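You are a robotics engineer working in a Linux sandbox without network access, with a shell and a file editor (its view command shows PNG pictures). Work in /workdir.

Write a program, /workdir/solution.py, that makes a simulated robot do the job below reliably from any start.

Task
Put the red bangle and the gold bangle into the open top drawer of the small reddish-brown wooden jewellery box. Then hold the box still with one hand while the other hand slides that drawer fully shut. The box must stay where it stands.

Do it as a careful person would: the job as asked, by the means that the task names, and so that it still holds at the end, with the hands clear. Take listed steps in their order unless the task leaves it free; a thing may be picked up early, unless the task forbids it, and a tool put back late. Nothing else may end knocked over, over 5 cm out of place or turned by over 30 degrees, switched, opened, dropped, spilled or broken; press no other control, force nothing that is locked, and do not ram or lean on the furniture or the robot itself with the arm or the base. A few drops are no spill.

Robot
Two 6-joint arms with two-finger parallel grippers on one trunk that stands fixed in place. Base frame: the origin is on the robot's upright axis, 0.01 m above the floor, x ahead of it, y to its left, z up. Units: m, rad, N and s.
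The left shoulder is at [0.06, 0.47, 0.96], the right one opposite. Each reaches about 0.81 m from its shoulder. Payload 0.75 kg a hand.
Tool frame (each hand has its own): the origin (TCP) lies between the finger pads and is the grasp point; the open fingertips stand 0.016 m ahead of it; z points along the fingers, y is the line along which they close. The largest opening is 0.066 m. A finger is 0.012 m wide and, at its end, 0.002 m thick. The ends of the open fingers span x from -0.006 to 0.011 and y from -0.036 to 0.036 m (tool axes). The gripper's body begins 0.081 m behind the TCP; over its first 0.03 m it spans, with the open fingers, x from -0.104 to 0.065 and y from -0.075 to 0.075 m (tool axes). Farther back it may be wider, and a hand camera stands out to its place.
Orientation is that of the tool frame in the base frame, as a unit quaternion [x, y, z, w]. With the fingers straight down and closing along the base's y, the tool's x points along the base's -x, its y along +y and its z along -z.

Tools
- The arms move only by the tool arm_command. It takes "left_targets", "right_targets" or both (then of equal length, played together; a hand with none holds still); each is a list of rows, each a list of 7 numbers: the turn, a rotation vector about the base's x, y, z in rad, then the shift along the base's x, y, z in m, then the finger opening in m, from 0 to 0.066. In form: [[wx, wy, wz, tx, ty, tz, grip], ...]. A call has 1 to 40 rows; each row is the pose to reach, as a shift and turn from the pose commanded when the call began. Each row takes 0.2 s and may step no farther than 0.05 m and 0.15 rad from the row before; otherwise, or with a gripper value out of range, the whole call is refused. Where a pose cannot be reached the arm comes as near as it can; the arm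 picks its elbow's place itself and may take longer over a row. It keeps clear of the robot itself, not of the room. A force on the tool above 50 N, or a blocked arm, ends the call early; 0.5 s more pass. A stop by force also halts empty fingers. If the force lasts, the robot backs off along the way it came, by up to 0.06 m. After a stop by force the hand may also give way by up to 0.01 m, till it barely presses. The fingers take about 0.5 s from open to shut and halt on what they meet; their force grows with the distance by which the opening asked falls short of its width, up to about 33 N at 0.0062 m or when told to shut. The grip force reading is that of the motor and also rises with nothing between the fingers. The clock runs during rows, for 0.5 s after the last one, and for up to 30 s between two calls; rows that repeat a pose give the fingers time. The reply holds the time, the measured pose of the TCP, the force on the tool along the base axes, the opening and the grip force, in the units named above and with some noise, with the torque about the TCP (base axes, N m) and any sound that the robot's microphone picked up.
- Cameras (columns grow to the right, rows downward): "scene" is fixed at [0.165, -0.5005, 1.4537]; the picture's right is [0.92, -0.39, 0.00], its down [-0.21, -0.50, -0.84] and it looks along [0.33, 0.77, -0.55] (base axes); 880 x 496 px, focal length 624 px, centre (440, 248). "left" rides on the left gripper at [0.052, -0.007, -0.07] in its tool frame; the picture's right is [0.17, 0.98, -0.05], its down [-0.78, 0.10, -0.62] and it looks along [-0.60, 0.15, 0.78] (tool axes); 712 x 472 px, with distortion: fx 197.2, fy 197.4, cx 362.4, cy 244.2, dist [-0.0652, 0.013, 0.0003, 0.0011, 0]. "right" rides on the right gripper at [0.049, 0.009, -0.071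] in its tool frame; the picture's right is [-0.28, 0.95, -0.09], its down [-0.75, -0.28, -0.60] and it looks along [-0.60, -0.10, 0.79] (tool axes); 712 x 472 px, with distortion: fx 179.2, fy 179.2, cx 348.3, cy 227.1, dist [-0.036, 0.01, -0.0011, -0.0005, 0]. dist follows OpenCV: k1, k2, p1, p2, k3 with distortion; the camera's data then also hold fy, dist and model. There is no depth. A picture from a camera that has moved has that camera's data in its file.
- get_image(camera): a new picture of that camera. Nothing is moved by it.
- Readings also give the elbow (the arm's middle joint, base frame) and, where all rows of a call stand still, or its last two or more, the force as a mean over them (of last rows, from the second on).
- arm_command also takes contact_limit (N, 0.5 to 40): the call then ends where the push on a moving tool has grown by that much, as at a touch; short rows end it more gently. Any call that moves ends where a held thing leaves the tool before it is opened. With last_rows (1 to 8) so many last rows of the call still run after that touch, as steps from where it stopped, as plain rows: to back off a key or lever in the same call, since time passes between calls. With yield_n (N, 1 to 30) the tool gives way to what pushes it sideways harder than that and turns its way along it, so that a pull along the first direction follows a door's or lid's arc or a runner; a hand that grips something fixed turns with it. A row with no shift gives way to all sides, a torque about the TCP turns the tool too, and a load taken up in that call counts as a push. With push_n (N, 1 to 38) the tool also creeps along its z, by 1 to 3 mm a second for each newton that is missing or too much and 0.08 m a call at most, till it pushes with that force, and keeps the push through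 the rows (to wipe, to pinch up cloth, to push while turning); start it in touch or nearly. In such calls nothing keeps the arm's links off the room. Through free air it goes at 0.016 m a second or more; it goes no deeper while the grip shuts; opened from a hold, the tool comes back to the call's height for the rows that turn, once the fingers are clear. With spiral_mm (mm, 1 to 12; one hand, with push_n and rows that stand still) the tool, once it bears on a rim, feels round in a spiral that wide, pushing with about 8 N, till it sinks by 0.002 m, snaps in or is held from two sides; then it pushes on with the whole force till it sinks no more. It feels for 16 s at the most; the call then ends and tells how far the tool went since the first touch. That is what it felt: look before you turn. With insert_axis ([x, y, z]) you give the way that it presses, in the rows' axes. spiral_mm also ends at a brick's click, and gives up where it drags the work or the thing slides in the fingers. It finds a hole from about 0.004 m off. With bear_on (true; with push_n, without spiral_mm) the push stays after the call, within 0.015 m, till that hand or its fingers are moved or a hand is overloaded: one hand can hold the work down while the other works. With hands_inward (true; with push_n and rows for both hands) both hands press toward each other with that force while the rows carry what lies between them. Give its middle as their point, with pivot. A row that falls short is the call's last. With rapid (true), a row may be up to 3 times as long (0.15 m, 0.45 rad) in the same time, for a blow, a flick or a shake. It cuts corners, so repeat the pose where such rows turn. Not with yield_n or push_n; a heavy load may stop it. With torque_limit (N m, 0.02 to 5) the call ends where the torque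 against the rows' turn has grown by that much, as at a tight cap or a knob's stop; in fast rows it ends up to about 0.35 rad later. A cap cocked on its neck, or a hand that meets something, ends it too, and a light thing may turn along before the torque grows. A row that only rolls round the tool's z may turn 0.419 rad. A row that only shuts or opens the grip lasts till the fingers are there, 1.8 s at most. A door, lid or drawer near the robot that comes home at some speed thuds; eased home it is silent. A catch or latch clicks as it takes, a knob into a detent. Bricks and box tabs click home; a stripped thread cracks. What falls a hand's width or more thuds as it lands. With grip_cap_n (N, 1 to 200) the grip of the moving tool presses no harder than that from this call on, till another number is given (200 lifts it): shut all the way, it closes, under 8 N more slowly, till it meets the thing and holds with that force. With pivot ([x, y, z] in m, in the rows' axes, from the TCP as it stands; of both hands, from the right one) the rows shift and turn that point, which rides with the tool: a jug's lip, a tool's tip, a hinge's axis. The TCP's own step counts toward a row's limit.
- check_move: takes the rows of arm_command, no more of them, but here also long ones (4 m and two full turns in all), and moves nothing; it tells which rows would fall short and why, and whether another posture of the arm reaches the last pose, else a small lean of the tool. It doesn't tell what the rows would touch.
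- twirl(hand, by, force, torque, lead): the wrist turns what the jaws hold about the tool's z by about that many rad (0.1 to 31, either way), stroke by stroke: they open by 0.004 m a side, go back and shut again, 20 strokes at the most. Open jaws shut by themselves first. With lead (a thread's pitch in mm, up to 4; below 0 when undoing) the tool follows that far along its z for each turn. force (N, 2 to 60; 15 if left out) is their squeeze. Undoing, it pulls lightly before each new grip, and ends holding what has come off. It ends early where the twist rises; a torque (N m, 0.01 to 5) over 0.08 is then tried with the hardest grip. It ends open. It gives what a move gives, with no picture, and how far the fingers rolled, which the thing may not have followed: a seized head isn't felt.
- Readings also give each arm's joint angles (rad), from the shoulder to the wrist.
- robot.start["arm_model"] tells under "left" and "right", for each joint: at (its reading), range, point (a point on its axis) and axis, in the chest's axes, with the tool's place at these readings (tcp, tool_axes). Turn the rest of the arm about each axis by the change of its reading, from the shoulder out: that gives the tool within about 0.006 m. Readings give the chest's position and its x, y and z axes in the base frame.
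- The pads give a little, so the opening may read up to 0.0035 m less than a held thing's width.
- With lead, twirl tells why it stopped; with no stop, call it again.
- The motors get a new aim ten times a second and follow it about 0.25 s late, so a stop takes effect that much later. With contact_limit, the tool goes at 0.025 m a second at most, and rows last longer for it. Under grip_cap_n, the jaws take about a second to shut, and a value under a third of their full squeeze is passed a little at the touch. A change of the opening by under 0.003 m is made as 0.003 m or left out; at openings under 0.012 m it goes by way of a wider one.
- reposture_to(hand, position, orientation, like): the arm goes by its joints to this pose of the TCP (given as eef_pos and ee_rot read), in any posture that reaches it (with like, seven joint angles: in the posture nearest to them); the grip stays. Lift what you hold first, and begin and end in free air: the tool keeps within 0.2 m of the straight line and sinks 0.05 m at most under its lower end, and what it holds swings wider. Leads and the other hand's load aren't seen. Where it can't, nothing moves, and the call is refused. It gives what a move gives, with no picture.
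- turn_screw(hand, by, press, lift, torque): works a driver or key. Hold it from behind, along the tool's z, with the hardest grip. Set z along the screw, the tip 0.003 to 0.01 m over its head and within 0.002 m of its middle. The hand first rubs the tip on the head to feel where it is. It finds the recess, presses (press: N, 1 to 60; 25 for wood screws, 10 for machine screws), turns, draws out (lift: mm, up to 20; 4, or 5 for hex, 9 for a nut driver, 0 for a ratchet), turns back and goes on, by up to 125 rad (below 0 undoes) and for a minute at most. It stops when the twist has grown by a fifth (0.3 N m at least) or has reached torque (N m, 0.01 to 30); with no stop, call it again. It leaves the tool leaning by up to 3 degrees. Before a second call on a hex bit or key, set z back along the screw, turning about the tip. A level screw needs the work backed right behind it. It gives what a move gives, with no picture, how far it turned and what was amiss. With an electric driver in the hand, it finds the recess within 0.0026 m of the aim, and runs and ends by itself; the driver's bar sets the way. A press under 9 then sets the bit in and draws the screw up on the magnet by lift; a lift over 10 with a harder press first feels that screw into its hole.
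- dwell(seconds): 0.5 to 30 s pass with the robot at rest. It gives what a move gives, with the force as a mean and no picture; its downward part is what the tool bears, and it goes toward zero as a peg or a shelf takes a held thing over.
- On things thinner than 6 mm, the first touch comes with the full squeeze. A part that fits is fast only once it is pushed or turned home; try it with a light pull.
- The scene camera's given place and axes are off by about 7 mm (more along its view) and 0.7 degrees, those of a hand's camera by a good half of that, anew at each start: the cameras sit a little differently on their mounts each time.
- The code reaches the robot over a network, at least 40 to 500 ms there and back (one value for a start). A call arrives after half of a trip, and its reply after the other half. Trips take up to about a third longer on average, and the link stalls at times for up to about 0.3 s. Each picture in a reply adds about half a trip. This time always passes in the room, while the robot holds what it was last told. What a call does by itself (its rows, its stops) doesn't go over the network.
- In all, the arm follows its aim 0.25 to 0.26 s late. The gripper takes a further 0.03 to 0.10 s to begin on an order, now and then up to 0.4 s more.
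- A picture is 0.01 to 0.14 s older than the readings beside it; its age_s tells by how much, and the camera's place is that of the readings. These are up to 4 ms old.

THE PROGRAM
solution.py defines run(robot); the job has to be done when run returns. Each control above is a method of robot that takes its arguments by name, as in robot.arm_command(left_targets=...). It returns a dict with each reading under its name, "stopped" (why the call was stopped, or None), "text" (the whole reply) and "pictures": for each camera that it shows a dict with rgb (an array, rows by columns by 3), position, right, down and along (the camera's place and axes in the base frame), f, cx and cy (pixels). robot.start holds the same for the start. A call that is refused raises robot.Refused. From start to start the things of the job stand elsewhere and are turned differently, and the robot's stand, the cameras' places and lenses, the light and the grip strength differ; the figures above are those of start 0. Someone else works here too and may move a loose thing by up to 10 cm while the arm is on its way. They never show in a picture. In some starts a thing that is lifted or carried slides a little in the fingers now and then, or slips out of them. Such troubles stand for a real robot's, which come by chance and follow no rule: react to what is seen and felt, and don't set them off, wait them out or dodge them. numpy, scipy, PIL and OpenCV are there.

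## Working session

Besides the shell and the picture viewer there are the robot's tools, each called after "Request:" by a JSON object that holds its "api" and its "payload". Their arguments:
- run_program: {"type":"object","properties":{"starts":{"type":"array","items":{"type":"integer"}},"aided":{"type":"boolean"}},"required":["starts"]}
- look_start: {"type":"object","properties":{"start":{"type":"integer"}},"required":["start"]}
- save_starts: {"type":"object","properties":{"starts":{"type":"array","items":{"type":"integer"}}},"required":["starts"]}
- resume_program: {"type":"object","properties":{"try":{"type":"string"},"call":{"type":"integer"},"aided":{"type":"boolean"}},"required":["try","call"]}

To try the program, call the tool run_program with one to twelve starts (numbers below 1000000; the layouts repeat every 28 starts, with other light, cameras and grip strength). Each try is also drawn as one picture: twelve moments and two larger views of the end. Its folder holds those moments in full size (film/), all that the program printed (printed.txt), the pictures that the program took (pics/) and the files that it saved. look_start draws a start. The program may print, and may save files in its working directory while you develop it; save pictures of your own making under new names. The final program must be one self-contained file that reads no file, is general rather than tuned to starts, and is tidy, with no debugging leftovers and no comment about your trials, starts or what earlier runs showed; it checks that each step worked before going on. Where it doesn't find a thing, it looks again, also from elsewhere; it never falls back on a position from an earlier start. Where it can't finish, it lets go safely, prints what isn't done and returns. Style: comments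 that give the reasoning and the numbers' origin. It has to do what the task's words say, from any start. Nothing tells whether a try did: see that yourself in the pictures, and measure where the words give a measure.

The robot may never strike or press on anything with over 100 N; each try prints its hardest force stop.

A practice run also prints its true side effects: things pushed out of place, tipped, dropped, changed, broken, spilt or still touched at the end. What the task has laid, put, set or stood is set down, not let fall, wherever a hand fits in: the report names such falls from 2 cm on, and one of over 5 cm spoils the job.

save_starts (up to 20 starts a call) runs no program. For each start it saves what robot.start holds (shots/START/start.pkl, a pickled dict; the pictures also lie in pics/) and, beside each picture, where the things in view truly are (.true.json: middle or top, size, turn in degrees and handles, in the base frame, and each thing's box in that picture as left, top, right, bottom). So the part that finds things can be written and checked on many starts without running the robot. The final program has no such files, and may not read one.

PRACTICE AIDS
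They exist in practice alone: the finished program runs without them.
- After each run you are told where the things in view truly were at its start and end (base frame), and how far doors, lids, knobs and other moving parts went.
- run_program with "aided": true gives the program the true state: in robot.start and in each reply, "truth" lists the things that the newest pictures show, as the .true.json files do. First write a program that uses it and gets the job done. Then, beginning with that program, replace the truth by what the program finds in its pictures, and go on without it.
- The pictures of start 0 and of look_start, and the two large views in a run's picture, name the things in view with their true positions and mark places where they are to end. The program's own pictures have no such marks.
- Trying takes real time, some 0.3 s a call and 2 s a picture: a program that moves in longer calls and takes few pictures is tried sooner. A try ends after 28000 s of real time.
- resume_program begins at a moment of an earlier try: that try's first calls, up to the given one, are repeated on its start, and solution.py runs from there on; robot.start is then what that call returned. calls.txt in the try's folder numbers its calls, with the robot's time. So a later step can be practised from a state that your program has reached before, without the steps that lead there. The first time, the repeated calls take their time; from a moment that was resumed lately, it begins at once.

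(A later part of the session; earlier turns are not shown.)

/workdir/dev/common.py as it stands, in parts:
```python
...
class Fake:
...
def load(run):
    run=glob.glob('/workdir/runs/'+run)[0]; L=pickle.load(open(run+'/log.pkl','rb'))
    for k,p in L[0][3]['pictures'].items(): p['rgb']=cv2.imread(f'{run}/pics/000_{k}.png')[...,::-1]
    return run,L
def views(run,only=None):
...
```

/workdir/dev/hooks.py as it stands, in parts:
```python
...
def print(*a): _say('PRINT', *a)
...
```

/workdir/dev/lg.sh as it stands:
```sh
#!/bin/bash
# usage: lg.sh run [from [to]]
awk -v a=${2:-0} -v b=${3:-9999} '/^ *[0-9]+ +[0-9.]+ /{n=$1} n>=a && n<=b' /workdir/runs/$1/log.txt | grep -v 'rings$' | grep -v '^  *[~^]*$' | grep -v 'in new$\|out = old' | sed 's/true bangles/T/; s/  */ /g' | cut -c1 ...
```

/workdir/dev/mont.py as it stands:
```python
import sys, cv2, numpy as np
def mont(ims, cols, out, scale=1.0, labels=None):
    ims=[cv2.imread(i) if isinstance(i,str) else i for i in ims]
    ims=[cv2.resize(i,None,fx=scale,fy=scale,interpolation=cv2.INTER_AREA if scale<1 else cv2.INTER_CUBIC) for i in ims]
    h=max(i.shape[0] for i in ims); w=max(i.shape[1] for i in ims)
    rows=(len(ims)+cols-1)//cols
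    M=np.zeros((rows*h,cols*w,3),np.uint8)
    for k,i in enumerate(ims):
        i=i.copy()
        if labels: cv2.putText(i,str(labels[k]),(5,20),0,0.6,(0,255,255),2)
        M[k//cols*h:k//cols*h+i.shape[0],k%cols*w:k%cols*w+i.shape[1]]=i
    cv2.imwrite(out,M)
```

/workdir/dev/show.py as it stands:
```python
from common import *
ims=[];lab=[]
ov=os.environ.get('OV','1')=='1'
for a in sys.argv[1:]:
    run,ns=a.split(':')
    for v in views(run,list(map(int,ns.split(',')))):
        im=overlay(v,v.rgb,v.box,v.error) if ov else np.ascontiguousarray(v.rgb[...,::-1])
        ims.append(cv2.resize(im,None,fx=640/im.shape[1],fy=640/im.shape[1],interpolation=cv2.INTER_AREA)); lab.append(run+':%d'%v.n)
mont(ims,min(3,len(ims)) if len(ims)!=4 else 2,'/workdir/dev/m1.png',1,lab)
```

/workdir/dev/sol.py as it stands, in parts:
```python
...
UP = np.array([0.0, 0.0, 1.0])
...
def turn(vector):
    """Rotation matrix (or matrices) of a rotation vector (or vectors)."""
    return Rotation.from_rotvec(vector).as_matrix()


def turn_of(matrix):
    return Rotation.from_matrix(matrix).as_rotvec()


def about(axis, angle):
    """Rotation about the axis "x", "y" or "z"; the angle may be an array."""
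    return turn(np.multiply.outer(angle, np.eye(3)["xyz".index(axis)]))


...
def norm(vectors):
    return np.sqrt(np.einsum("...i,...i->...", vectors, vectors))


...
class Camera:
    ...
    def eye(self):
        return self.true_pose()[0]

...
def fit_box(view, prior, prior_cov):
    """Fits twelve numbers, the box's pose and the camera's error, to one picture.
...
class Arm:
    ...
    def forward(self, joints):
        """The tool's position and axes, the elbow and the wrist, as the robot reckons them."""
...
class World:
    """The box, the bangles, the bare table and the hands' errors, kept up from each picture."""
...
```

```bash
cd /workdir && W=170 dev/lg.sh 020_start64 0 32 | grep "view\|rings.*0\.[89]\|fingers\|touched\|feel"; python dev/show.py 020_start64:7,9,39,43
```

```text
 5 7.7 view scene ok 0.75 204 boxerr [-4.2 11.3 -12.3 0.2 -1.5 0.4] cam [0.2 0.1 -0.1 0.0 -0.2 0.4] T [-216 -134 15]t0 [216 -138 15]t0
 5 7.7 rings [-226 -132 4] 0.97/0.81 [208 -136 4] 0.93/-0.51 [-305 171 4] 0.53/0.09 [-316 203 4] 0.42/0.11
 7 15.5 fingers [-2.1 1.1 5.7] 0.79
 7 15.5 view left ok 0.75 130 boxerr [-4.0 -1.6 -1.6 0.3 -1.5 -0.5] cam [1.6 5.1 -4.3 4.5 5.5 6.2] T [-226 -124 5]t0 [206 -130 5]t0
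 7 15.5 rings [-231 -125 4] 0.97/0.90 [-235 158 4] 0.47/0.19
 9 17.9 fingers [-2.7 0.1 6.1] 0.81
 9 17.9 view left ok 0.66 156 boxerr [-8.5 -8.6 -2.8 0.6 -1.8 -1.4] cam [3.2 0.4 -5.9 -3.5 2.4 2.2] T [-229 -115 6]t0 [204 -124 6]t0
 12 26.8 fingers [1.0 -1.2 -3.7] 0.81
 12 26.8 view right ok 0.60 169 boxerr [-4.9 -6.1 -0.9 0.8 -1.8 -1.3] cam [0.8 1.3 -2.8 3.0 6.0 1.8] T [-230 -119 4]t0 [203 -128 4]t0
 12 26.8 rings [209 -128 4] 0.94/-0.45 [294 160 4] 0.41/-0.14 [64 -72 195] 0.41/0.47
 14 29.8 fingers [1.2 -1.4 -3.9] 0.69
 14 29.8 view right ok 0.57 149 boxerr [-4.9 -6.1 -1.2 0.6 -1.8 -1.2] cam [-0.5 1.2 -2.2 3.1 5.3 0.0] T [-230 -120 4]t0 [203 -128 4]t0
 14 29.8 rings [203 -136 4] 0.94/-0.40 [-223 -131 4] 0.93/0.71 [-166 132 4] 0.47/0.14
 16 39.8 fingers [0.6 -1.1 -1.1] 0.69
 16 39.8 view right NO 0.47 25 boxerr [-4.9 -6.1 -1.2 0.6 -1.8 -1.2] cam [0.1 1.4 -2.3 3.7 4.2 0.5] T [-230 -120 4]t0 [203 -128 4]t0
 16 39.8 rings [-232 -123 3] 0.97/0.84 [-241 -124 3] 0.71/0.50
 18 41.3 fingers [0.4 -1.4 -1.5] 0.74
 18 41.3 view right NO 0.48 24 boxerr [-4.9 -6.1 -1.2 0.6 -1.8 -1.2] cam [0.1 1.4 -2.3 3.7 4.2 0.5] T [-230 -120 4]t0 [203 -128 4]t0
 18 41.3 rings [-232 -123 3] 0.97/0.80 [-231 -124 5] 0.90/0.81 [-240 -121 1] 0.78/0.58
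 24 46.6 feel right exp 10.3 went 9.0 4.3/0.0/5 7.3/0.0/5 10.1/0.0/5 9.0/3.4/8 
 28 50.0 feel right exp 0.8 went -0.7 [0 0 -1][-12 -23 4]-0.7/3.0/6 -0.7/5.2/9 
 30 51.7 touched gap 1.3
 31 51.7 view right NO 0.61 28 boxerr [-5.1 -6.2 -1.0 0.6 -1.9 -1.2] cam [0.1 1.4 -2.3 4.3 4.3 1.2] T [-236 -111 5]t1 [204 -128 4]t0
```

View /workdir/dev/m1.png

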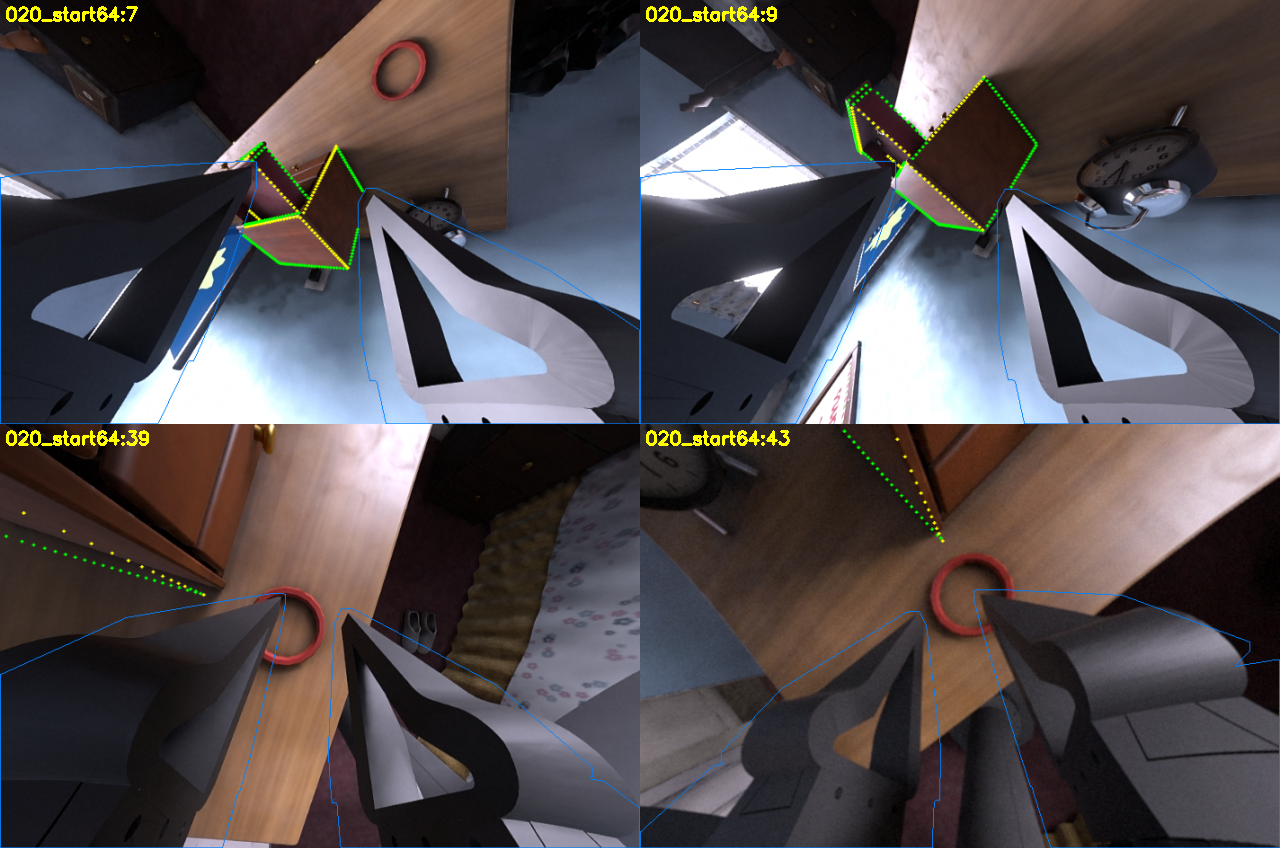

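```bash
cd /workdir && cat > dev/t_app.py <<'E'
import glob,os,re,sys,numpy as np
E=[]
for d in sorted(glob.glob('/workdir/runs/'+sys.argv[1])):
    if not os.path.exists(d+'/log.txt'): continue
    T=open(d+'/log.txt').read().splitlines(); seen=set()
    for i,l in enumerate(T):
        if ' plan ' in l:
            v=[j for j in range(i,len(T)) if ' view ' in T[j]]
            if not v or 'rings' not in T[v[0]+1] or tuple(l.split()[3:5]) in seen: continue
            seen.add(tuple(l.split()[3:5]))
            tr=[np.array(x.split(),float) for x in re.findall(r'\[([^\]]*)\]t',T[v[0]])]
            rs=[(np.array(a.split(),float),float(b)) for a,b in re.findall(r'\[([^\]]*)\] ([\d.]+)/',T[v[0]+1])]
            if not tr or not rs: continue
            r=max(rs,key=lambda x:x[1])[0]; e=min((r-t for t in tr),key=np.linalg.norm)
            E.append((round(np.linalg.norm(e[:2])),os.path.basename(d),l.split()[4][0]))
e=np.array([x[0] for x in E]); print(len(e),np.percentile(e,[50,75,90,95])); print(sorted(E)[-12:])
E
python dev/t_app.py '0[12]*'; cat dev/t_joint.py | head -60; sed -n '/^class View/,/^class Profiles/p' parts/p3_vision.py
```

```text
156 [ 4.    6.    9.   11.25]
[(11, '012_start23', 'r'), (11, '013_start18', 'l'), (11, '013_start23', 'r'), (11, '017_start43', 'r'), (12, '014_start31', 'r'), (13, '012_start18', 'l'), (13, '016_start31', 'r'), (13, '017_start43', 'r'), (13, '019_start67', 'r'), (14, '019_start74', 'l'), (15, '013_start15', 'r'), (26, '020_start64', 'l')]
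from common import *
rows=[]
for a in sys.argv[1:]:
  for f in sorted(glob.glob('runs/'+a)):
    run,L=load(f[5:]); w=World(Fake(L[0][3]))
    for n,kind,k,r in L:
        if kind=='arm_command': last=r
        if kind=='follow':
            arm=w.arms[k['hand']]; q=r['joints']; p,R=arm.forward(q)[:2]; p2,R2=arm.forward(q+1e-4*np.eye(6))[:2]
            J=np.c_[p2-p,turn_of(R2@R.T)]/1e-4; tau=J@np.r_[last[arm.hand+'_wrist_force'],last[arm.hand+'_torque']]
            rows.append((n,k.get('touching',False),q,r['command']-q,r['side'],tau,arm.lengths[:2]@np.sin([q[1],q[1]+q[2]]),J[:,2],np.hypot(*(p-arm.shoulder)[:2])))
rows=rows[:-2]
D=np.array([r[3] for r in rows]); T=np.array([r[5] for r in rows]); S=np.array([r[4] for r in rows]); re=np.array([r[6] for r in rows]); free=~np.array([r[1] for r in rows]); Jz=np.array([r[7] for r in rows])
for j in range(6):
    A=np.c_[T[:,j],Jz[:,j],np.ones(len(D))]; c=np.linalg.lstsq(A,D[:,j],rcond=None)[0]; print(j,'compl',c*1e3,'res',(A@c-D[:,j]).std()*1e3,end=' | ')
    m=free&(abs(S[:,j])>.99); A=np.c_[S[:,j],S[:,j]*re,re,np.ones(len(D))][m]; c=np.linalg.lstsq(A,D[m,j],rcond=None)[0]; print('play',c*1e3,'res %.1f'%((A@c-D[m,j]).std()*1e3))
class View(Camera):
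    """A picture with its camera. Colours are kept as log brightness, log red/green and
    log green/blue: shadows hardly change the last two, and a colour cast only shifts them."""

    def __init__(self, name, picture, pivot=None, frame=None):
        super().__init__(picture, pivot, frame)
        self.name = name
        smooth = cv2.GaussianBlur(np.asarray(picture["rgb"], np.float32), (0, 0), 0.7)
        red, green, blue = np.log(smooth + 8).transpose(2, 0, 1)  # 8 tames the grain in the dark
        self.colours = np.dstack([(red + green + blue) / 3, red - green, green - blue])
        self.robot_mask = np.zeros(red.shape, np.uint8)

    def mask_out(self, parts):
        """Marks the pixels that these convex parts of the robot cover."""
        for points in parts:
            local = (points - self.position) @ self.axes
            pixels = self.lens(local[local[:, 2] > 0.005])[0]
            if len(pixels) > 2:
                cv2.fillConvexPoly(self.robot_mask, cv2.convexHull(pixels.astype(np.int32)), 1)

    def unmasked(self, pixels):
        column, row = np.moveaxis(np.clip(pixels.round().astype(int), 0, self.size - 1), -1, 0)
        return self.robot_mask[row, column] == 0

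    def sample(self, pixels):
        """Colours at a two-dimensional array of pixels."""
        return cv2.remap(self.colours, pixels.astype(np.float32), None, cv2.INTER_LINEAR,
                         borderMode=cv2.BORDER_REPLICATE)


# A change of hue tells more than one of brightness, which any shadow makes.
CONTRAST = np.array([1.0, 2.5, 2.5], np.float32)


def likeness(colours):
    """How well colours suit OTHER, WOOD and LINING. The hue is about -13 degrees for the lining,
    25 for the box and 53 for the dresser; in shade or under a cast the box's goes down to -45."""
    hue = np.degrees(np.arctan2(colours[..., 2], colours[..., 1]))
    tinted = ramp(norm(colours[..., 1:]), 0.05, 0.2) * ramp(hue, -60, -35)
    return np.stack([np.ones_like(hue), tinted * ramp(hue, 55, 36), tinted * ramp(hue, 22, 2)], -1)


class Profiles:
```

```bash
cd /workdir && cat > dev/t_cam.py <<'E'
from common import *
# each hand view's camera error, with the box held at its true pose
out=[]
ds=[d for d in sorted(glob.glob('/workdir/runs/01[2-9]*')+glob.glob('/workdir/runs/020*')) if os.path.exists(d+'/log.pkl') and '/015' not in d]
for d in ds[int(sys.argv[1])::2]:
    name=os.path.basename(d); L=pickle.load(open(d+'/log.pkl','rb')); side={}; sides={}; pick=[]; last={}
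    for n,kind,k,r in L:
        if kind=='follow': side[k['hand']]=r['side']
        if kind=='view' and k['name']!='scene' and r['ok'] and r['fit'][3]>55 and r['tb'] is not None:
            q=r['joints'][k['name']]
            if all(norm(q-o)>.1 for o in last.setdefault(k['name'],[])) and len(last[k['name']])<12: last[k['name']].append(q); pick.append(n); sides[n]=side[k['name']]
    w=World(Fake(load(name)[1][0][3]))
    for v in views(name,pick):
        tb=v.rec['tb'].copy(); st=v.rec['state'][0]; arm=w.arms[v.name]; q=v.rec['joints'][v.name]
        cov=np.diag(np.r_[[1e-5]*4,.01,.002,[.02]*3,[.004]*3]**2)
        prior=np.r_[st,v.error]; prior[4]=tb[4]*.988
        f,info,share,count=fit_box(v,prior,cov)
        P,R,el,wr=arm.forward(q); P2,R2,el2,wr2=arm.forward(q+1e-4*np.eye(6))
        out.append(dict(run=name,n=v.n,hand=v.name,q=q,side=sides[v.n],f=f,info=info,prior=prior,cov=cov,share=share,tb=tb,R=R,J=np.c_[turn_of(R.T@R2),(P2-P)@R].T/1e-4,
             dz=np.array([(el2-el)[:,2],(wr2-wr)[:,2],(R2-R)[:,2,2],(R2-R)[:,2,0]])/1e-4))
pickle.dump(out,open('/tmp/cam%s.pkl'%sys.argv[1],'wb')); print(len(out))
E
(OMP_NUM_THREADS=1 python dev/t_cam.py 0 &) ; OMP_NUM_THREADS=1 python dev/t_cam.py 1; sleep 20; ls -la /tmp/cam*.pkl
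```

```text
290
367
-rw-r--r-- 1 agent agent 1041744 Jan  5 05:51 /tmp/cam0.pkl
-rw-r--r-- 1 agent agent 1317412 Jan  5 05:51 /tmp/cam1.pkl
```

```bash
cd /workdir && cat > dev/t_cam2.py <<'E'
from common import *
from scipy.optimize import minimize
from scipy.linalg import block_diag
D=sum([pickle.load(open('/tmp/cam%d.pkl'%i,'rb')) for i in (0,1)],[])
w=World(Fake(load('017_start44')[1][0][3])); G={}
for d in D:
    if d['share']<.55: continue
    arm=w.arms[d['hand']]; P,R=arm.forward(d['q'])[:2]; f=d['f']; tb=d['tb']
    p,A=P+R@f[9:],R@turn(f[6:9]); Z=about('z',tb[3]-f[3])
    mid=lambda b:b[:3]+UP*.12*b[4]
    p,A=mid(tb)+Z@(p-mid(f))*tb[4]/f[4],Z@A
    d['e']=np.r_[turn_of(R.T@A),(p-P)@R]
    c=d['cov'].copy(); c[6:,6:]*=9; d['C']=np.linalg.inv(np.linalg.inv(c)+d['info'])[6:,6:]
    el,wr,z,x=d['dz']
    d['tau']=1.0*el+1.5*wr+.05*z-.006*x   # kg m, roughly
    G.setdefault((d['run'],d['hand']),[]).append(d)
pickle.dump(G,open('/tmp/G.pkl','wb'))
if __name__=='__main__':
  E=np.array([d['e'] for g in G.values() for d in g]); k=np.array([57.3]*3+[1e3]*3)
  print(len(G),len(E),E.mean(0)*k,E.std(0)*k, 'noise',np.median([np.sqrt(np.diag(d['C'])) for g in G.values() for d in g],0)*k)
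  print('within',np.vstack([(e:=np.array([d['e'] for d in g]))-e.mean(0) for g in G.values() if len(g)>3]).std(0)*k)
  big=sorted(G,key=lambda x:-np.array([d['e'][:3] for d in G[x]]).std(0).max())[:5]
  for x in big:
    print(x)
    for d in G[x]: print('  ',d['n'],d['q'].round(1),d['side'].round(),(d['e']*k).round(1),'dq',(np.linalg.lstsq(d['J'][:3,3:],d['e'][:3],rcond=.05)[0]*57.3).round(1))
E
OMP_NUM_THREADS=1 python dev/t_cam2.py
```

```text
128 632 [ 0.204  0.182 -0.502  0.205  0.131 -3.287] [1.402 1.381 2.672 4.212 5.194 3.797] noise [0.499 0.464 0.388 1.964 2.08  3.93 ]
within [1.026 0.97  0.485 3.492 4.179 2.609]
('017_start51', 'right')
   14 [ 0.5  0.5  0.8  0.3  1.4 -0.2] [-1.  1. -1.  1. -1. -1.] [ 5.8  3.9 -5.1  4.2  0.2  6.4] dq [-6.6  2.5 -4.1]
   16 [ 0.9  0.4  0.9 -0.   1.1 -0.2] [ 1. -1.  1. -1. -1. -1.] [ 3.7  3.2 -6.3  0.8  0.5  5. ] dq [-4.9  2.2 -4.1]
   39 [ 0.9  0.7  0.7 -0.4  1.  -2.5] [ 1. -1.  1. -1. -1.  1.] [-3.1  1.3 -6.9  0.5 -0.  -0.3] dq [-3.9  0.7 -4.8]
   72 [ 0.8  0.7  0.7 -0.1  1.  -2.9] [ 1.  1. -1. -1.  1.  1.] [-3.2 -0.6 -6.9 -3.3  1.8  3.5] dq [-3.5  1.5 -5.1]
   138 [ 0.7  0.7  0.6  0.2  1.1 -0.5] [-1.  1. -1.  1.  1. -1.] [ 1.8  4.7 -7.   4.7  6.5  2.1] dq [-4.4  3.3 -4.9]
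('013_start23', 'right')
   12 [ 0.9  0.   1.5 -0.1  1.  -1.2] [-1.  1.  1. -1. -1. -1.] [-0.9  4.4 -7.9  4.4  0.1  1.1] dq [-4.6  2.3 -5.2]
   14 [ 0.4  0.3  1.1  0.4  1.1 -1.2] [-1.  1. -1.  1.  1.  1.] [-1.6  4.6 -7.7  8.3  1.   3. ] dq [-4.3  3.1 -5.5]
   37 [0.7 0.8 0.5 0.3 1.2 2.8] [-1.  1. -1.  1. -1.  1.] [-3.5 -3.1 -6.3 -4.9 -0.   4.3] dq [-4.5  1.9 -4.6]
   41 [ 0.9  0.8  0.5 -0.3  1.1 -2.7] [ 1.  1.  1. -1.  1. -1.] [-3.6  0.4 -6.5  0.3  0.8 -1.2] dq [-3.9  1.2 -4.6]
   71 [ 0.8  0.7  0.6 -0.   1.  -2.9] [ 1.  1. -1.  1.  1. -1.] [-3.9 -0.9 -7.  -1.4  1.2  0. ] dq [-4.1  1.9 -4.9]
   134 [ 0.9  0.5  0.9 -0.2  0.9  0.2] [ 1.  1. -1. -1.  1. -1.] [ 3.   1.7 -8.1  2.3  4.5 -1.5] dq [-3.6  2.2 -5.8]
('012_start23', 'right')
   12 [ 0.9  0.   1.5 -0.1  1.  -1.2] [-1.  1.  1. -1. -1. -1.] [-1.1  4.5 -7.7  8.2  0.6 -8.3] dq [-4.7  2.5 -5.1]
   14 [ 0.4  0.3  1.1  0.4  1.  -1.2] [-1.  1. -1.  1.  1.  1.] [-1.9  4.6 -7.7 13.1  2.4 -5.7] dq [-4.3  3.3 -5.5]
   35 [ 0.8  0.7  0.6 -0.2  1.  -2.7] [-1.  1. -1.  1. -1. -1.] [-3.4  0.3 -6.9  2.9  1.4 -4.8] dq [-3.9  1.1 -4.8]
   70 [ 0.8  0.8  0.5 -0.   1.1 -2.9] [ 1.  1. -1.  1.  1. -1.] [-4.2 -0.7 -6.7  2.4  1.2 -4.7] dq [-4.3  1.8 -4.8]
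('020_start64', 'left')
   7 [-0.9  0.3  1.4  0.1  1.  -0.8] [ 1.  1. -1.  1. -1. -1.] [ 1.9  5.1 -4.1  2.   8.8  1. ] dq [-5.7  2.3 -1.1]
   9 [-0.5  0.1  1.8 -0.5  0.6  0.2] [ 1. -1.  1. -1. -1.  1.] [  3.9   0.6  -5.7 -10.7  15.8  -6.9] dq [-6.9  1.5  0.2]
('014_start39', 'right')
   12 [ 0.4 -0.3  1.9  0.2  1.3 -0.3] [-1. -1.  1.  1. -1. -1.] [ 3.   3.1 -0.3  5.6 -6.2  1. ] dq [-3.8  2.2  0.5]
   14 [ 0.2 -1.   2.3  0.1  1.3 -0.7] [-1. -1.  1. -1. -1. -1.] [ 1.   3.5 -1.1  8.6 -7.7 -0.6] dq [-3.2  2.1 -0.1]
   36 [ 0.4 -0.1  2.   0.2  1.  -0.6] [-1. -1.  1.  1.  1. -1.] [ 0.5  4.2 -1.5  4.2 -2.2  3.7] dq [-3.4  3.1  0.3]
   71 [ 0.8  0.   1.9 -0.3  1.1  1.4] [ 1.  1.  1. -1. -1.  1.] [ 2.2 -1.9 -1.3 -8.6 -3.7 -1.7] dq [-2.6  1.8 -0.3]
   86 [ 0.4  0.4  1.3  0.1  1.4 -0. ] [-1.  1. -1.  1.  1. -1.] [ 2.7  2.2 -0.5 -0.5 -6.7 -0.3] dq [-2.8  2.1 -0.1]
```

```bash
cd /workdir && cat > dev/t_cam3.py <<'E'
import pickle,numpy as np
from scipy.optimize import minimize
from scipy.linalg import block_diag,cho_factor,cho_solve
np.set_printoptions(linewidth=200,suppress=True,precision=4)
G=pickle.load(open('/tmp/G.pkl','rb'))
def comps(g,names):
    n=len(g); K={}
    q=np.array([d['q'] for d in g]); dist=np.linalg.norm(q[:,None]-q,axis=-1); near=np.kron(np.exp(-dist),np.ones((6,6)))
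    col=lambda f:np.concatenate([f(d) for d in g])
    for j in range(6):
        v=col(lambda d:d['J'][:,j]); K['joint',j]=np.outer(v,v); K['pjoint',j]=np.outer(v,v)*near
        v=col(lambda d:np.eye(6)[j]); K['tool',j]=np.outer(v,v); K['pass',j]=np.outer(v,v)*near
        for nm,f in (('side',lambda d:d['side'][j]),('tau',lambda d:d['tau'][j]/(.5 if j<3 else .04)),('sign',lambda d:np.tanh(d['tau'][j]/.003)),('gain',lambda d:d['q'][j])):
            v=col(lambda d:d['J'][:,j]*f(d)); K[nm,j]=np.outer(v,v)
    return np.array([K[a,j] for a in names for j in range(6)])
def fit(names,fixed=None):
    data=[(comps(g,names),block_diag(*[d['C'] for d in g])+np.outer(v:=np.concatenate([np.r_[d['R'][2],0,0,0] for d in g]),v)*.005**2,np.concatenate([d['e'] for d in g])) for g in G.values()]
    def f(x):
        s=np.exp(2*x); t=0; gr=0
        for K,C,e in data:
            S=C+np.tensordot(s,K,1); Si=np.linalg.inv(S); a=Si@e
            t+=.5*(e@a+np.linalg.slogdet(S)[1]); gr=gr+s*np.tensordot(K,Si-np.outer(a,a),2)
        return t,gr
    if fixed is not None: print(names,'fixed %.0f'%f(np.log(fixed))[0]); return
    r=minimize(f,np.log(np.full(6*len(names),.004)),jac=True,method='L-BFGS-B',options=dict(maxiter=60))
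    print('%.0f'%r.fun)
    for a,x in zip(names,np.exp(r.x).reshape(-1,6)): print('  ',a,x)
fit(['joint','tool','pass'],[.005,.006,.006,.01,.01,.01,.04,.04,.04,.003,.003,.003,.012,.012,.012,.002,.002,.002])
fit(['joint','tool','pass'])
fit(['joint','tool','pass','pjoint','side','tau','sign','gain'])
E
OMP_NUM_THREADS=1 python dev/t_cam3.py
```

```text
['joint', 'tool', 'pass'] fixed -16312
-17383
   joint [0.0161 0.0015 0.0038 0.0415 0.0161 0.0273]
   tool [0.0057 0.005  0.0273 0.0017 0.0013 0.003 ]
   pass [0.0028 0.0014 0.0031 0.0013 0.0024 0.    ]
-17419
   joint [0.015  0.0023 0.0009 0.0416 0.0147 0.0274]
   tool [0.006  0.0051 0.0274 0.0018 0.0015 0.0028]
   pass [0.0024 0.0001 0.0013 0.001  0.002  0.    ]
   pjoint [0.0001 0.     0.     0.0007 0.0001 0.0013]
   side [0.     0.     0.0001 0.0001 0.001  0.0013]
   tau [0.004  0.     0.0003 0.0054 0.0026 0.0028]
   sign [0.004  0.0004 0.0009 0.0002 0.0001 0.0002]
   gain [0.0079 0.0001 0.0018 0.0015 0.0001 0.    ]
```

```bash
cd /workdir && ls && ls dev parts && wc -l parts/* && cat parts/p6_world.py
```

```text
dev
parts
pics
runs
shots
solution.py
start0
dev:
an0.py
an1.py
build.sh
common.py
ed.py
force_drop.py
force_push.py
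hooks.py
kin0.py
lg.sh
lib0.py
m1.png
m2.png
mont.py
ov.sh
reach.py
show.py
sol.py
t_acc.py
t_acc2.py
t_app.py
t_arr.py
t_cam.py
t_cam2.py
t_cam3.py
t_carry.py
t_clear.py
t_clear2.py
t_col.py
t_crop.py
t_dims.py
t_disp.py
t_err.py
t_filter.py
t_fing.py
t_hand.py
t_held.py
t_hold.py
t_joint.py
t_k.py
t_moved.py
t_nudge.py
t_plan.py
t_push.py
t_rf.py
t_rf2.py
t_ring.py
t_rise.py
t_route.py
t_rs.py
t_scene.py
t_slip.py
tab.py

parts:
p1_base.py
p2_model.py
p3_vision.py
p4_rings.py
p5_arm.py
p6_world.py
p7_plan.py
p8_task.py
  105 parts/p1_base.py
  198 parts/p2_model.py
  263 parts/p3_vision.py
   69 parts/p4_rings.py
  233 parts/p5_arm.py
  274 parts/p6_world.py
  443 parts/p7_plan.py
  354 parts/p8_task.py
 1939 total
# ---------------------------------------------------------------- what is known

# The filter's state, in rows of six: the box's pose, the scene camera's error, and for each
# hand the error of its joints, that of its tool, and a passing error that belongs to the present
# posture. The spreads are the task's figures for these errors.
BOX, SCENE = 0, 1
JOINTS, TOOL, PASSING = range(3)
HAND_ROW = {"left": 2, "right": 5}
SPREADS = np.array([(0.02, 0.02, 0.008, 0.1, 0.04, 0.004),
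                    (0.007, 0.007, 0.007, 0.004, 0.004, 0.008)]
                   + [(0.005, 0.006, 0.006, 0.01, 0.01, 0.01),
                      (0.04, 0.04, 0.04, 0.003, 0.003, 0.003),
                      (0.012, 0.012, 0.012, 0.002, 0.002, 0.002)] * 2)
NUDGED = np.array([0.001, 0.001, 0, 0.005, 0, 0.001])  # what work in the drawer may do to the box
DRAGGED = np.array([0, 0, 0, 0, 0, 0.007])  # the drawer runs so lightly that a graze takes it along
# A ground plan of all that the arms can reach, in cells of a centimetre.
CELL, PLAN_CORNER, PLAN_SHAPE = 0.01, np.array([-0.4, -1.2]), (150, 240)
CELLS = np.moveaxis(np.indices(PLAN_SHAPE), 0, -1) * CELL + PLAN_CORNER
COLOURS = ("red", "gold")
# Bangles mostly score over 0.8; other things up to 0.6 on the table and 0.7 in the drawer.
TABLE_SCORE, TRAY_SCORE = 0.64, 0.74
RED_FROM = 0.28  # redness is about 0.9 for the red bangle and -0.3 for the gold one


def grid(xs, ys, z, pitch):
    x, y = np.meshgrid(np.arange(*xs, pitch), np.arange(*ys, pitch))
    return np.stack([x.ravel(), y.ravel(), np.full(x.size, z)], 1)


def cells_of(points):
    cells = ((points[..., :2] - PLAN_CORNER) / CELL).round().astype(np.int32)
    return tuple(cells[..., i].clip(0, size - 1) for i, size in enumerate(PLAN_SHAPE))


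def outside_hull(points):
    """For each cell, how far it lies outside the points' convex hull in the ground plan."""
    outside = np.ones(PLAN_SHAPE, np.uint8)
    cv2.fillConvexPoly(outside, cv2.convexHull(np.stack(cells_of(points)[::-1], 1)), 0)
    return CELL * ndimage.distance_transform_edt(outside)


class World:
    """The box, the bangles, the bare table and the hands' errors, kept up from each picture."""

    def __init__(self, robot):
        self.robot = robot
        readings = dict(robot.start)
        self.arms = {hand: Arm(robot, readings, hand) for hand in HANDS}
        self.state, self.cov = np.zeros(SPREADS.shape), np.diag(SPREADS.ravel() ** 2)
        self.measured_at = {hand: arm.joints for hand, arm in self.arms.items()}
        self.mount_errors = {hand: [] for hand in HANDS}
        self.box = None
        self.bangles, self.lain = {}, []
        self.expected = dict.fromkeys(COLOURS, np.zeros(3))
        self.bare = np.zeros(PLAN_SHAPE, bool)
        self.own_room = [points for arm in self.arms.values()
                         for points in arm.parts() + [arm.shoulder + 0.25 * circle(12)]]

    def other(self, arm):
        return next(other for other in self.arms.values() if other is not arm)

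    # The filter

    def loosen(self, row, spreads, keep=1.0):
        """Lets one row of the state change; `keep` is how much of its old value lasts."""
        part = slice(6 * row, 6 * row + 6)
        self.state[row] *= keep
        self.cov[part] *= keep
        self.cov[:, part] *= keep
        self.cov[part, part] += np.diag(np.square(spreads))

    def mapping(self, name):
        """The matrix that gives the box's pose and this camera's error from the state."""
        matrix = np.zeros((12,) + SPREADS.shape)
        matrix[:6, BOX] = np.eye(6)
        if name == "scene":
            matrix[6:, SCENE] = np.eye(6)
            return matrix.reshape(12, -1)
        arm, row = self.arms[name], HAND_ROW[name]
        keep = np.exp(-norm(arm.joints - self.measured_at[name]))
        self.loosen(row + PASSING, SPREADS[row + PASSING] * np.sqrt(1 - keep ** 2), keep)
        self.measured_at[name] = arm.joints
        position, axes = arm.forward(arm.joints)[:2]
        moved, moved_axes = arm.forward(arm.joints + 1e-4 * np.eye(6))[:2]
        matrix[6:, row + JOINTS] = np.c_[turn_of(axes.T @ moved_axes), (moved - position) @ axes].T / 1e-4
        matrix[6:, row + TOOL] = matrix[6:, row + PASSING] = np.eye(6)
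        return matrix.reshape(12, -1)

    def absorb(self, matrix, fitted, information):
        """Takes in a measurement: what matrix @ state came out as, and how much it told."""
        before = matrix @ self.cov @ matrix.T
        after = np.linalg.inv(np.linalg.inv(before) + information)
        gain = self.cov @ matrix.T @ np.linalg.inv(before)
        self.state += (gain @ (fitted - matrix @ self.state.ravel())).reshape(-1, 6)
        self.cov -= gain @ (before - after) @ gain.T
        self.renew_box()
        for hand, row in HAND_ROW.items():
            self.arms[hand].joint_error = self.state[row + JOINTS].copy()
            self.arms[hand].tool_error = self.state[row + TOOL] + self.state[row + PASSING]

    def touched(self, arm, point, height):
        """This point of the hand rests on the level surface at this height of the box."""
        position, axes = arm.pose()
        way = np.r_[0, 0, -1, 0, -height, 0, np.cross(point - position, UP) @ axes, UP @ axes]
        matrix = (way @ self.mapping(arm.hand))[None]
        gap = point[2] - self.box.world(height * UP)[2]
        spread, noise = (matrix @ self.cov @ matrix.T).item(), 0.0015 ** 2
        self.absorb(matrix, matrix @ self.state.ravel() - gap * spread / (spread + noise), 1 / noise)

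    def drawer_moved(self, travel):
        """A hand has slid the drawer to about this travel."""
        self.state[BOX, 5] = travel
        self.loosen(BOX, (0.002, 0.002, 0, 0.02, 0, 0.005))
        self.renew_box()

    def renew_box(self):
        """Takes the box's pose from the state. What lies in the drawer rides with it."""
        box = Box(self.state[BOX])
        for colour, ring in self.bangles.items():
            if self.in_tray(ring):
                place = self.box.local(ring.centre) - self.box.pull
                self.expected[colour] = ring.centre = box.world(place + box.pull)
        self.box = box

    # Pictures

    def picture(self, name):
        picture = self.robot.get_image(camera=name)["pictures"][name]
        if name == "scene":
            view = View(name, picture)
            view.mask_out([part for arm in self.arms.values() for part in arm.parts()])
        else:
            arm = self.arms[name]
            view = View(name, picture, *arm.forward(arm.joints)[:2])
            self.correct_mount(view, arm.opening)
            view.mask_out(arm.parts()[:5] + self.other(arm).parts())
        view.robot_mask = cv2.dilate(view.robot_mask, np.ones((11, 11), np.uint8))
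        return view

    def correct_mount(self, view, opening):
        """Sets a hand's camera where its pictures of the open fingers have shown it to be."""
        errors = self.mount_errors[view.name]
        if opening > 0.03:
            error, share = fit_fingers(view, opening)
            if share > 0.5:
                errors.append(error)
        if errors:
            view.position, view.axes = view.true_pose(np.median(errors, 0))

    def measure_box(self, view):
        """Fits the box to a picture and, if it does fit, learns from that."""
        matrix = self.mapping(view.name)
        fitted, information, share, count = fit_box(view, matrix @ self.state.ravel(),
                                                    matrix @ self.cov @ matrix.T)
        # True fits have about 0.7 of the outline on edges, false ones 0.3; a short outline
        # fits anywhere.
        view.shows_box = share > 0.45 + 5 / (count + 1)
        if view.shows_box:
            self.absorb(matrix, fitted, information)
        view.error = (matrix @ self.state.ravel())[6:]

    def search_box(self, view):
        """Looks for the box anywhere in a picture. Returns whether it is there."""
        matrix = self.mapping(view.name)
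        error = (matrix @ self.state.ravel())[6:]
        view.error = error
        box_cov = np.diag(SPREADS[BOX] ** 2)
        grows = np.eye(6)
        grows[2, 4] = DRESSER_HEIGHT
        box_cov = grows @ box_cov @ grows.T
        cov = np.zeros((12, 12))
        cov[:6, :6], cov[6:, 6:] = box_cov, (matrix @ self.cov @ matrix.T)[6:, 6:]
        fits = [fit_box(view, np.r_[guess, error], cov)
                for cast in (-0.15, 0, 0.15, 0.3) for guess in box_guesses(view, cast)]
        fitted, _, share, count = max(fits, key=lambda fit: fit[2] * np.sqrt(fit[3]))
        if share < 0.52 or count < 110:  # the whole outline has about 200 points
            return False
        self.loosen(BOX, np.zeros(6), keep=0)
        self.state[BOX], self.cov[:6, :6] = fitted[:6], box_cov
        self.box = Box(self.state[BOX])
        return True

    def sees(self, view, points):
        """Pixels of the points, and whether each is in plain sight."""
        pixels, seen = view.project(points)
        seen &= view.unmasked(pixels)
        seen[seen] = ~self.box.hides(view.eye, points[seen])
        return pixels, seen

    def note_bare_table(self, view):
        """Marks the cells that have the colour of the table round the box: nothing stands there."""
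        points = np.c_[CELLS.reshape(-1, 2), np.full(self.bare.size, self.box.table)]
        pixels, seen = self.sees(view, points)
        local = self.box.local(points)
        beside = seen & (norm(local) < 0.2) & (local[:, 1] < 0)
        if beside.sum() > 50:
            colours = view.sample(pixels.reshape(PLAN_SHAPE + (2,))).reshape(-1, 3)
            off = colours - np.median(colours[beside], 0)
            alike = (np.abs(off[:, 0]) < 1.0) & (norm(off[:, 1:]) < 0.15)
            self.bare |= (seen & alike).reshape(PLAN_SHAPE)

    def table_places(self, pitch):
        """Places on the table where a bangle may lie: they start up to 0.32 m from the box's
        middle and may be moved by 0.1 m."""
        places = grid((-0.43, 0.43), (-0.36, 0.22), TUBE_RADIUS, pitch)
        beside = block_distance(places, (-HALF_W, -HALF_D, 0), (HALF_W, HALF_D, HEIGHT))
        return self.box.world(places[(beside > RING_RADIUS) & (norm(places) < 0.43)])

    def open_places(self, pitch):
        """The same, and the box's top, where one may land that slips from the fingers."""
        top = grid((-HALF_W, HALF_W), (-HALF_D, HALF_D), HEIGHT + TUBE_RADIUS, pitch)
        return np.vstack([self.table_places(pitch), self.box.world(top)])

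    def spare_places(self, ring):
        """Where else this bangle could lie. The table surely reaches from the box's foot to
        wherever a bangle has lain."""
        foot = self.box.world(combinations((-HALF_W, HALF_W), (-HALF_D, HALF_D), [0]).T)
        off_table = outside_hull(np.vstack([foot] + [each.points(0.5) for each in self.lain]))
        places = self.table_places(0.03)
        places = places[(off_table + self.unknown_ground()[1])[cells_of(places)] == 0]
        for other in self.bangles.values():
            places = places[(norm(places - other.centre) > 0.1) | (other is ring)]
        return places

    def tray_places(self, pitch):
        across = TRAY_X - RING_RADIUS
        places = grid((-across, across), (TRAY_Y[0] + RING_RADIUS, TRAY_Y[1] - RING_RADIUS),
                      TRAY_Z[0] + TUBE_RADIUS, pitch)
        return self.box.world(places + self.box.pull)

    def in_tray(self, ring):
        place = self.box.local(ring.centre) - self.box.pull
        return block_distance(place, *zip((-TRAY_X, TRAY_X), TRAY_Y, TRAY_Z)) < 0

    def note_bangles(self, view):
        """Notes the bangles that a picture shows on the table and in the drawer."""
        found = []
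        for places, tilt, least in ((self.open_places(0.003), 0.01, TABLE_SCORE),
                                    (self.tray_places(0.003), 0.08, TRAY_SCORE)):
            for ring, score, redness in rings_among(view, self.box, places, tilt):
                # Where a bangle was last seen or laid, less evidence will do.
                red, gold = (int(norm(ring.centre - self.expected[each]) < 0.02) for each in COLOURS)
                if score + 0.12 * (red or gold) > least:
                    colour = "red" if redness + 0.15 * (red - gold) > RED_FROM else "gold"
                    found.append((score, colour, ring))
        view.bangles = {colour: ring for _, colour, ring in sorted(found, key=first)}
        self.bangles.update(view.bangles)
        self.expected.update({colour: ring.centre for colour, ring in view.bangles.items()})
        self.lain += [ring for ring in view.bangles.values() if not self.in_tray(ring)
                      and all(norm(ring.centre - old.centre) > CELL for old in self.lain)]

    def study(self, view):
        self.measure_box(view)
        self.note_bare_table(view)
        self.note_bangles(view)
        return view

    def look(self, name):
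        return self.study(self.picture(name))

    def unknown_ground(self):
        """Two maps of how far each cell lies inside ground that may be taken: by tall things,
        which stand behind the work, and by low ones, which may stand anywhere off the way to it."""
        shoulders = [arm.shoulder for arm in self.arms.values()]
        things = [self.box.edges()]
        things += [ring.points(1.5 * self.box.scale) for ring in self.lain]
        tall = np.maximum(outside_hull(np.vstack(self.own_room + things)) - 0.04, 0)
        free = np.any([outside_hull(np.vstack(shoulders + [each])) < 0.025 for each in things], 0)
        # Specks of glare or grain are no things; round the rest goes a margin of two cells.
        taken = ndimage.binary_opening(~(free | self.bare), np.ones((2, 2)))
        taken = ndimage.distance_transform_edt(~taken) < 2.5
        return tall, CELL * ndimage.distance_transform_edt(taken)
```

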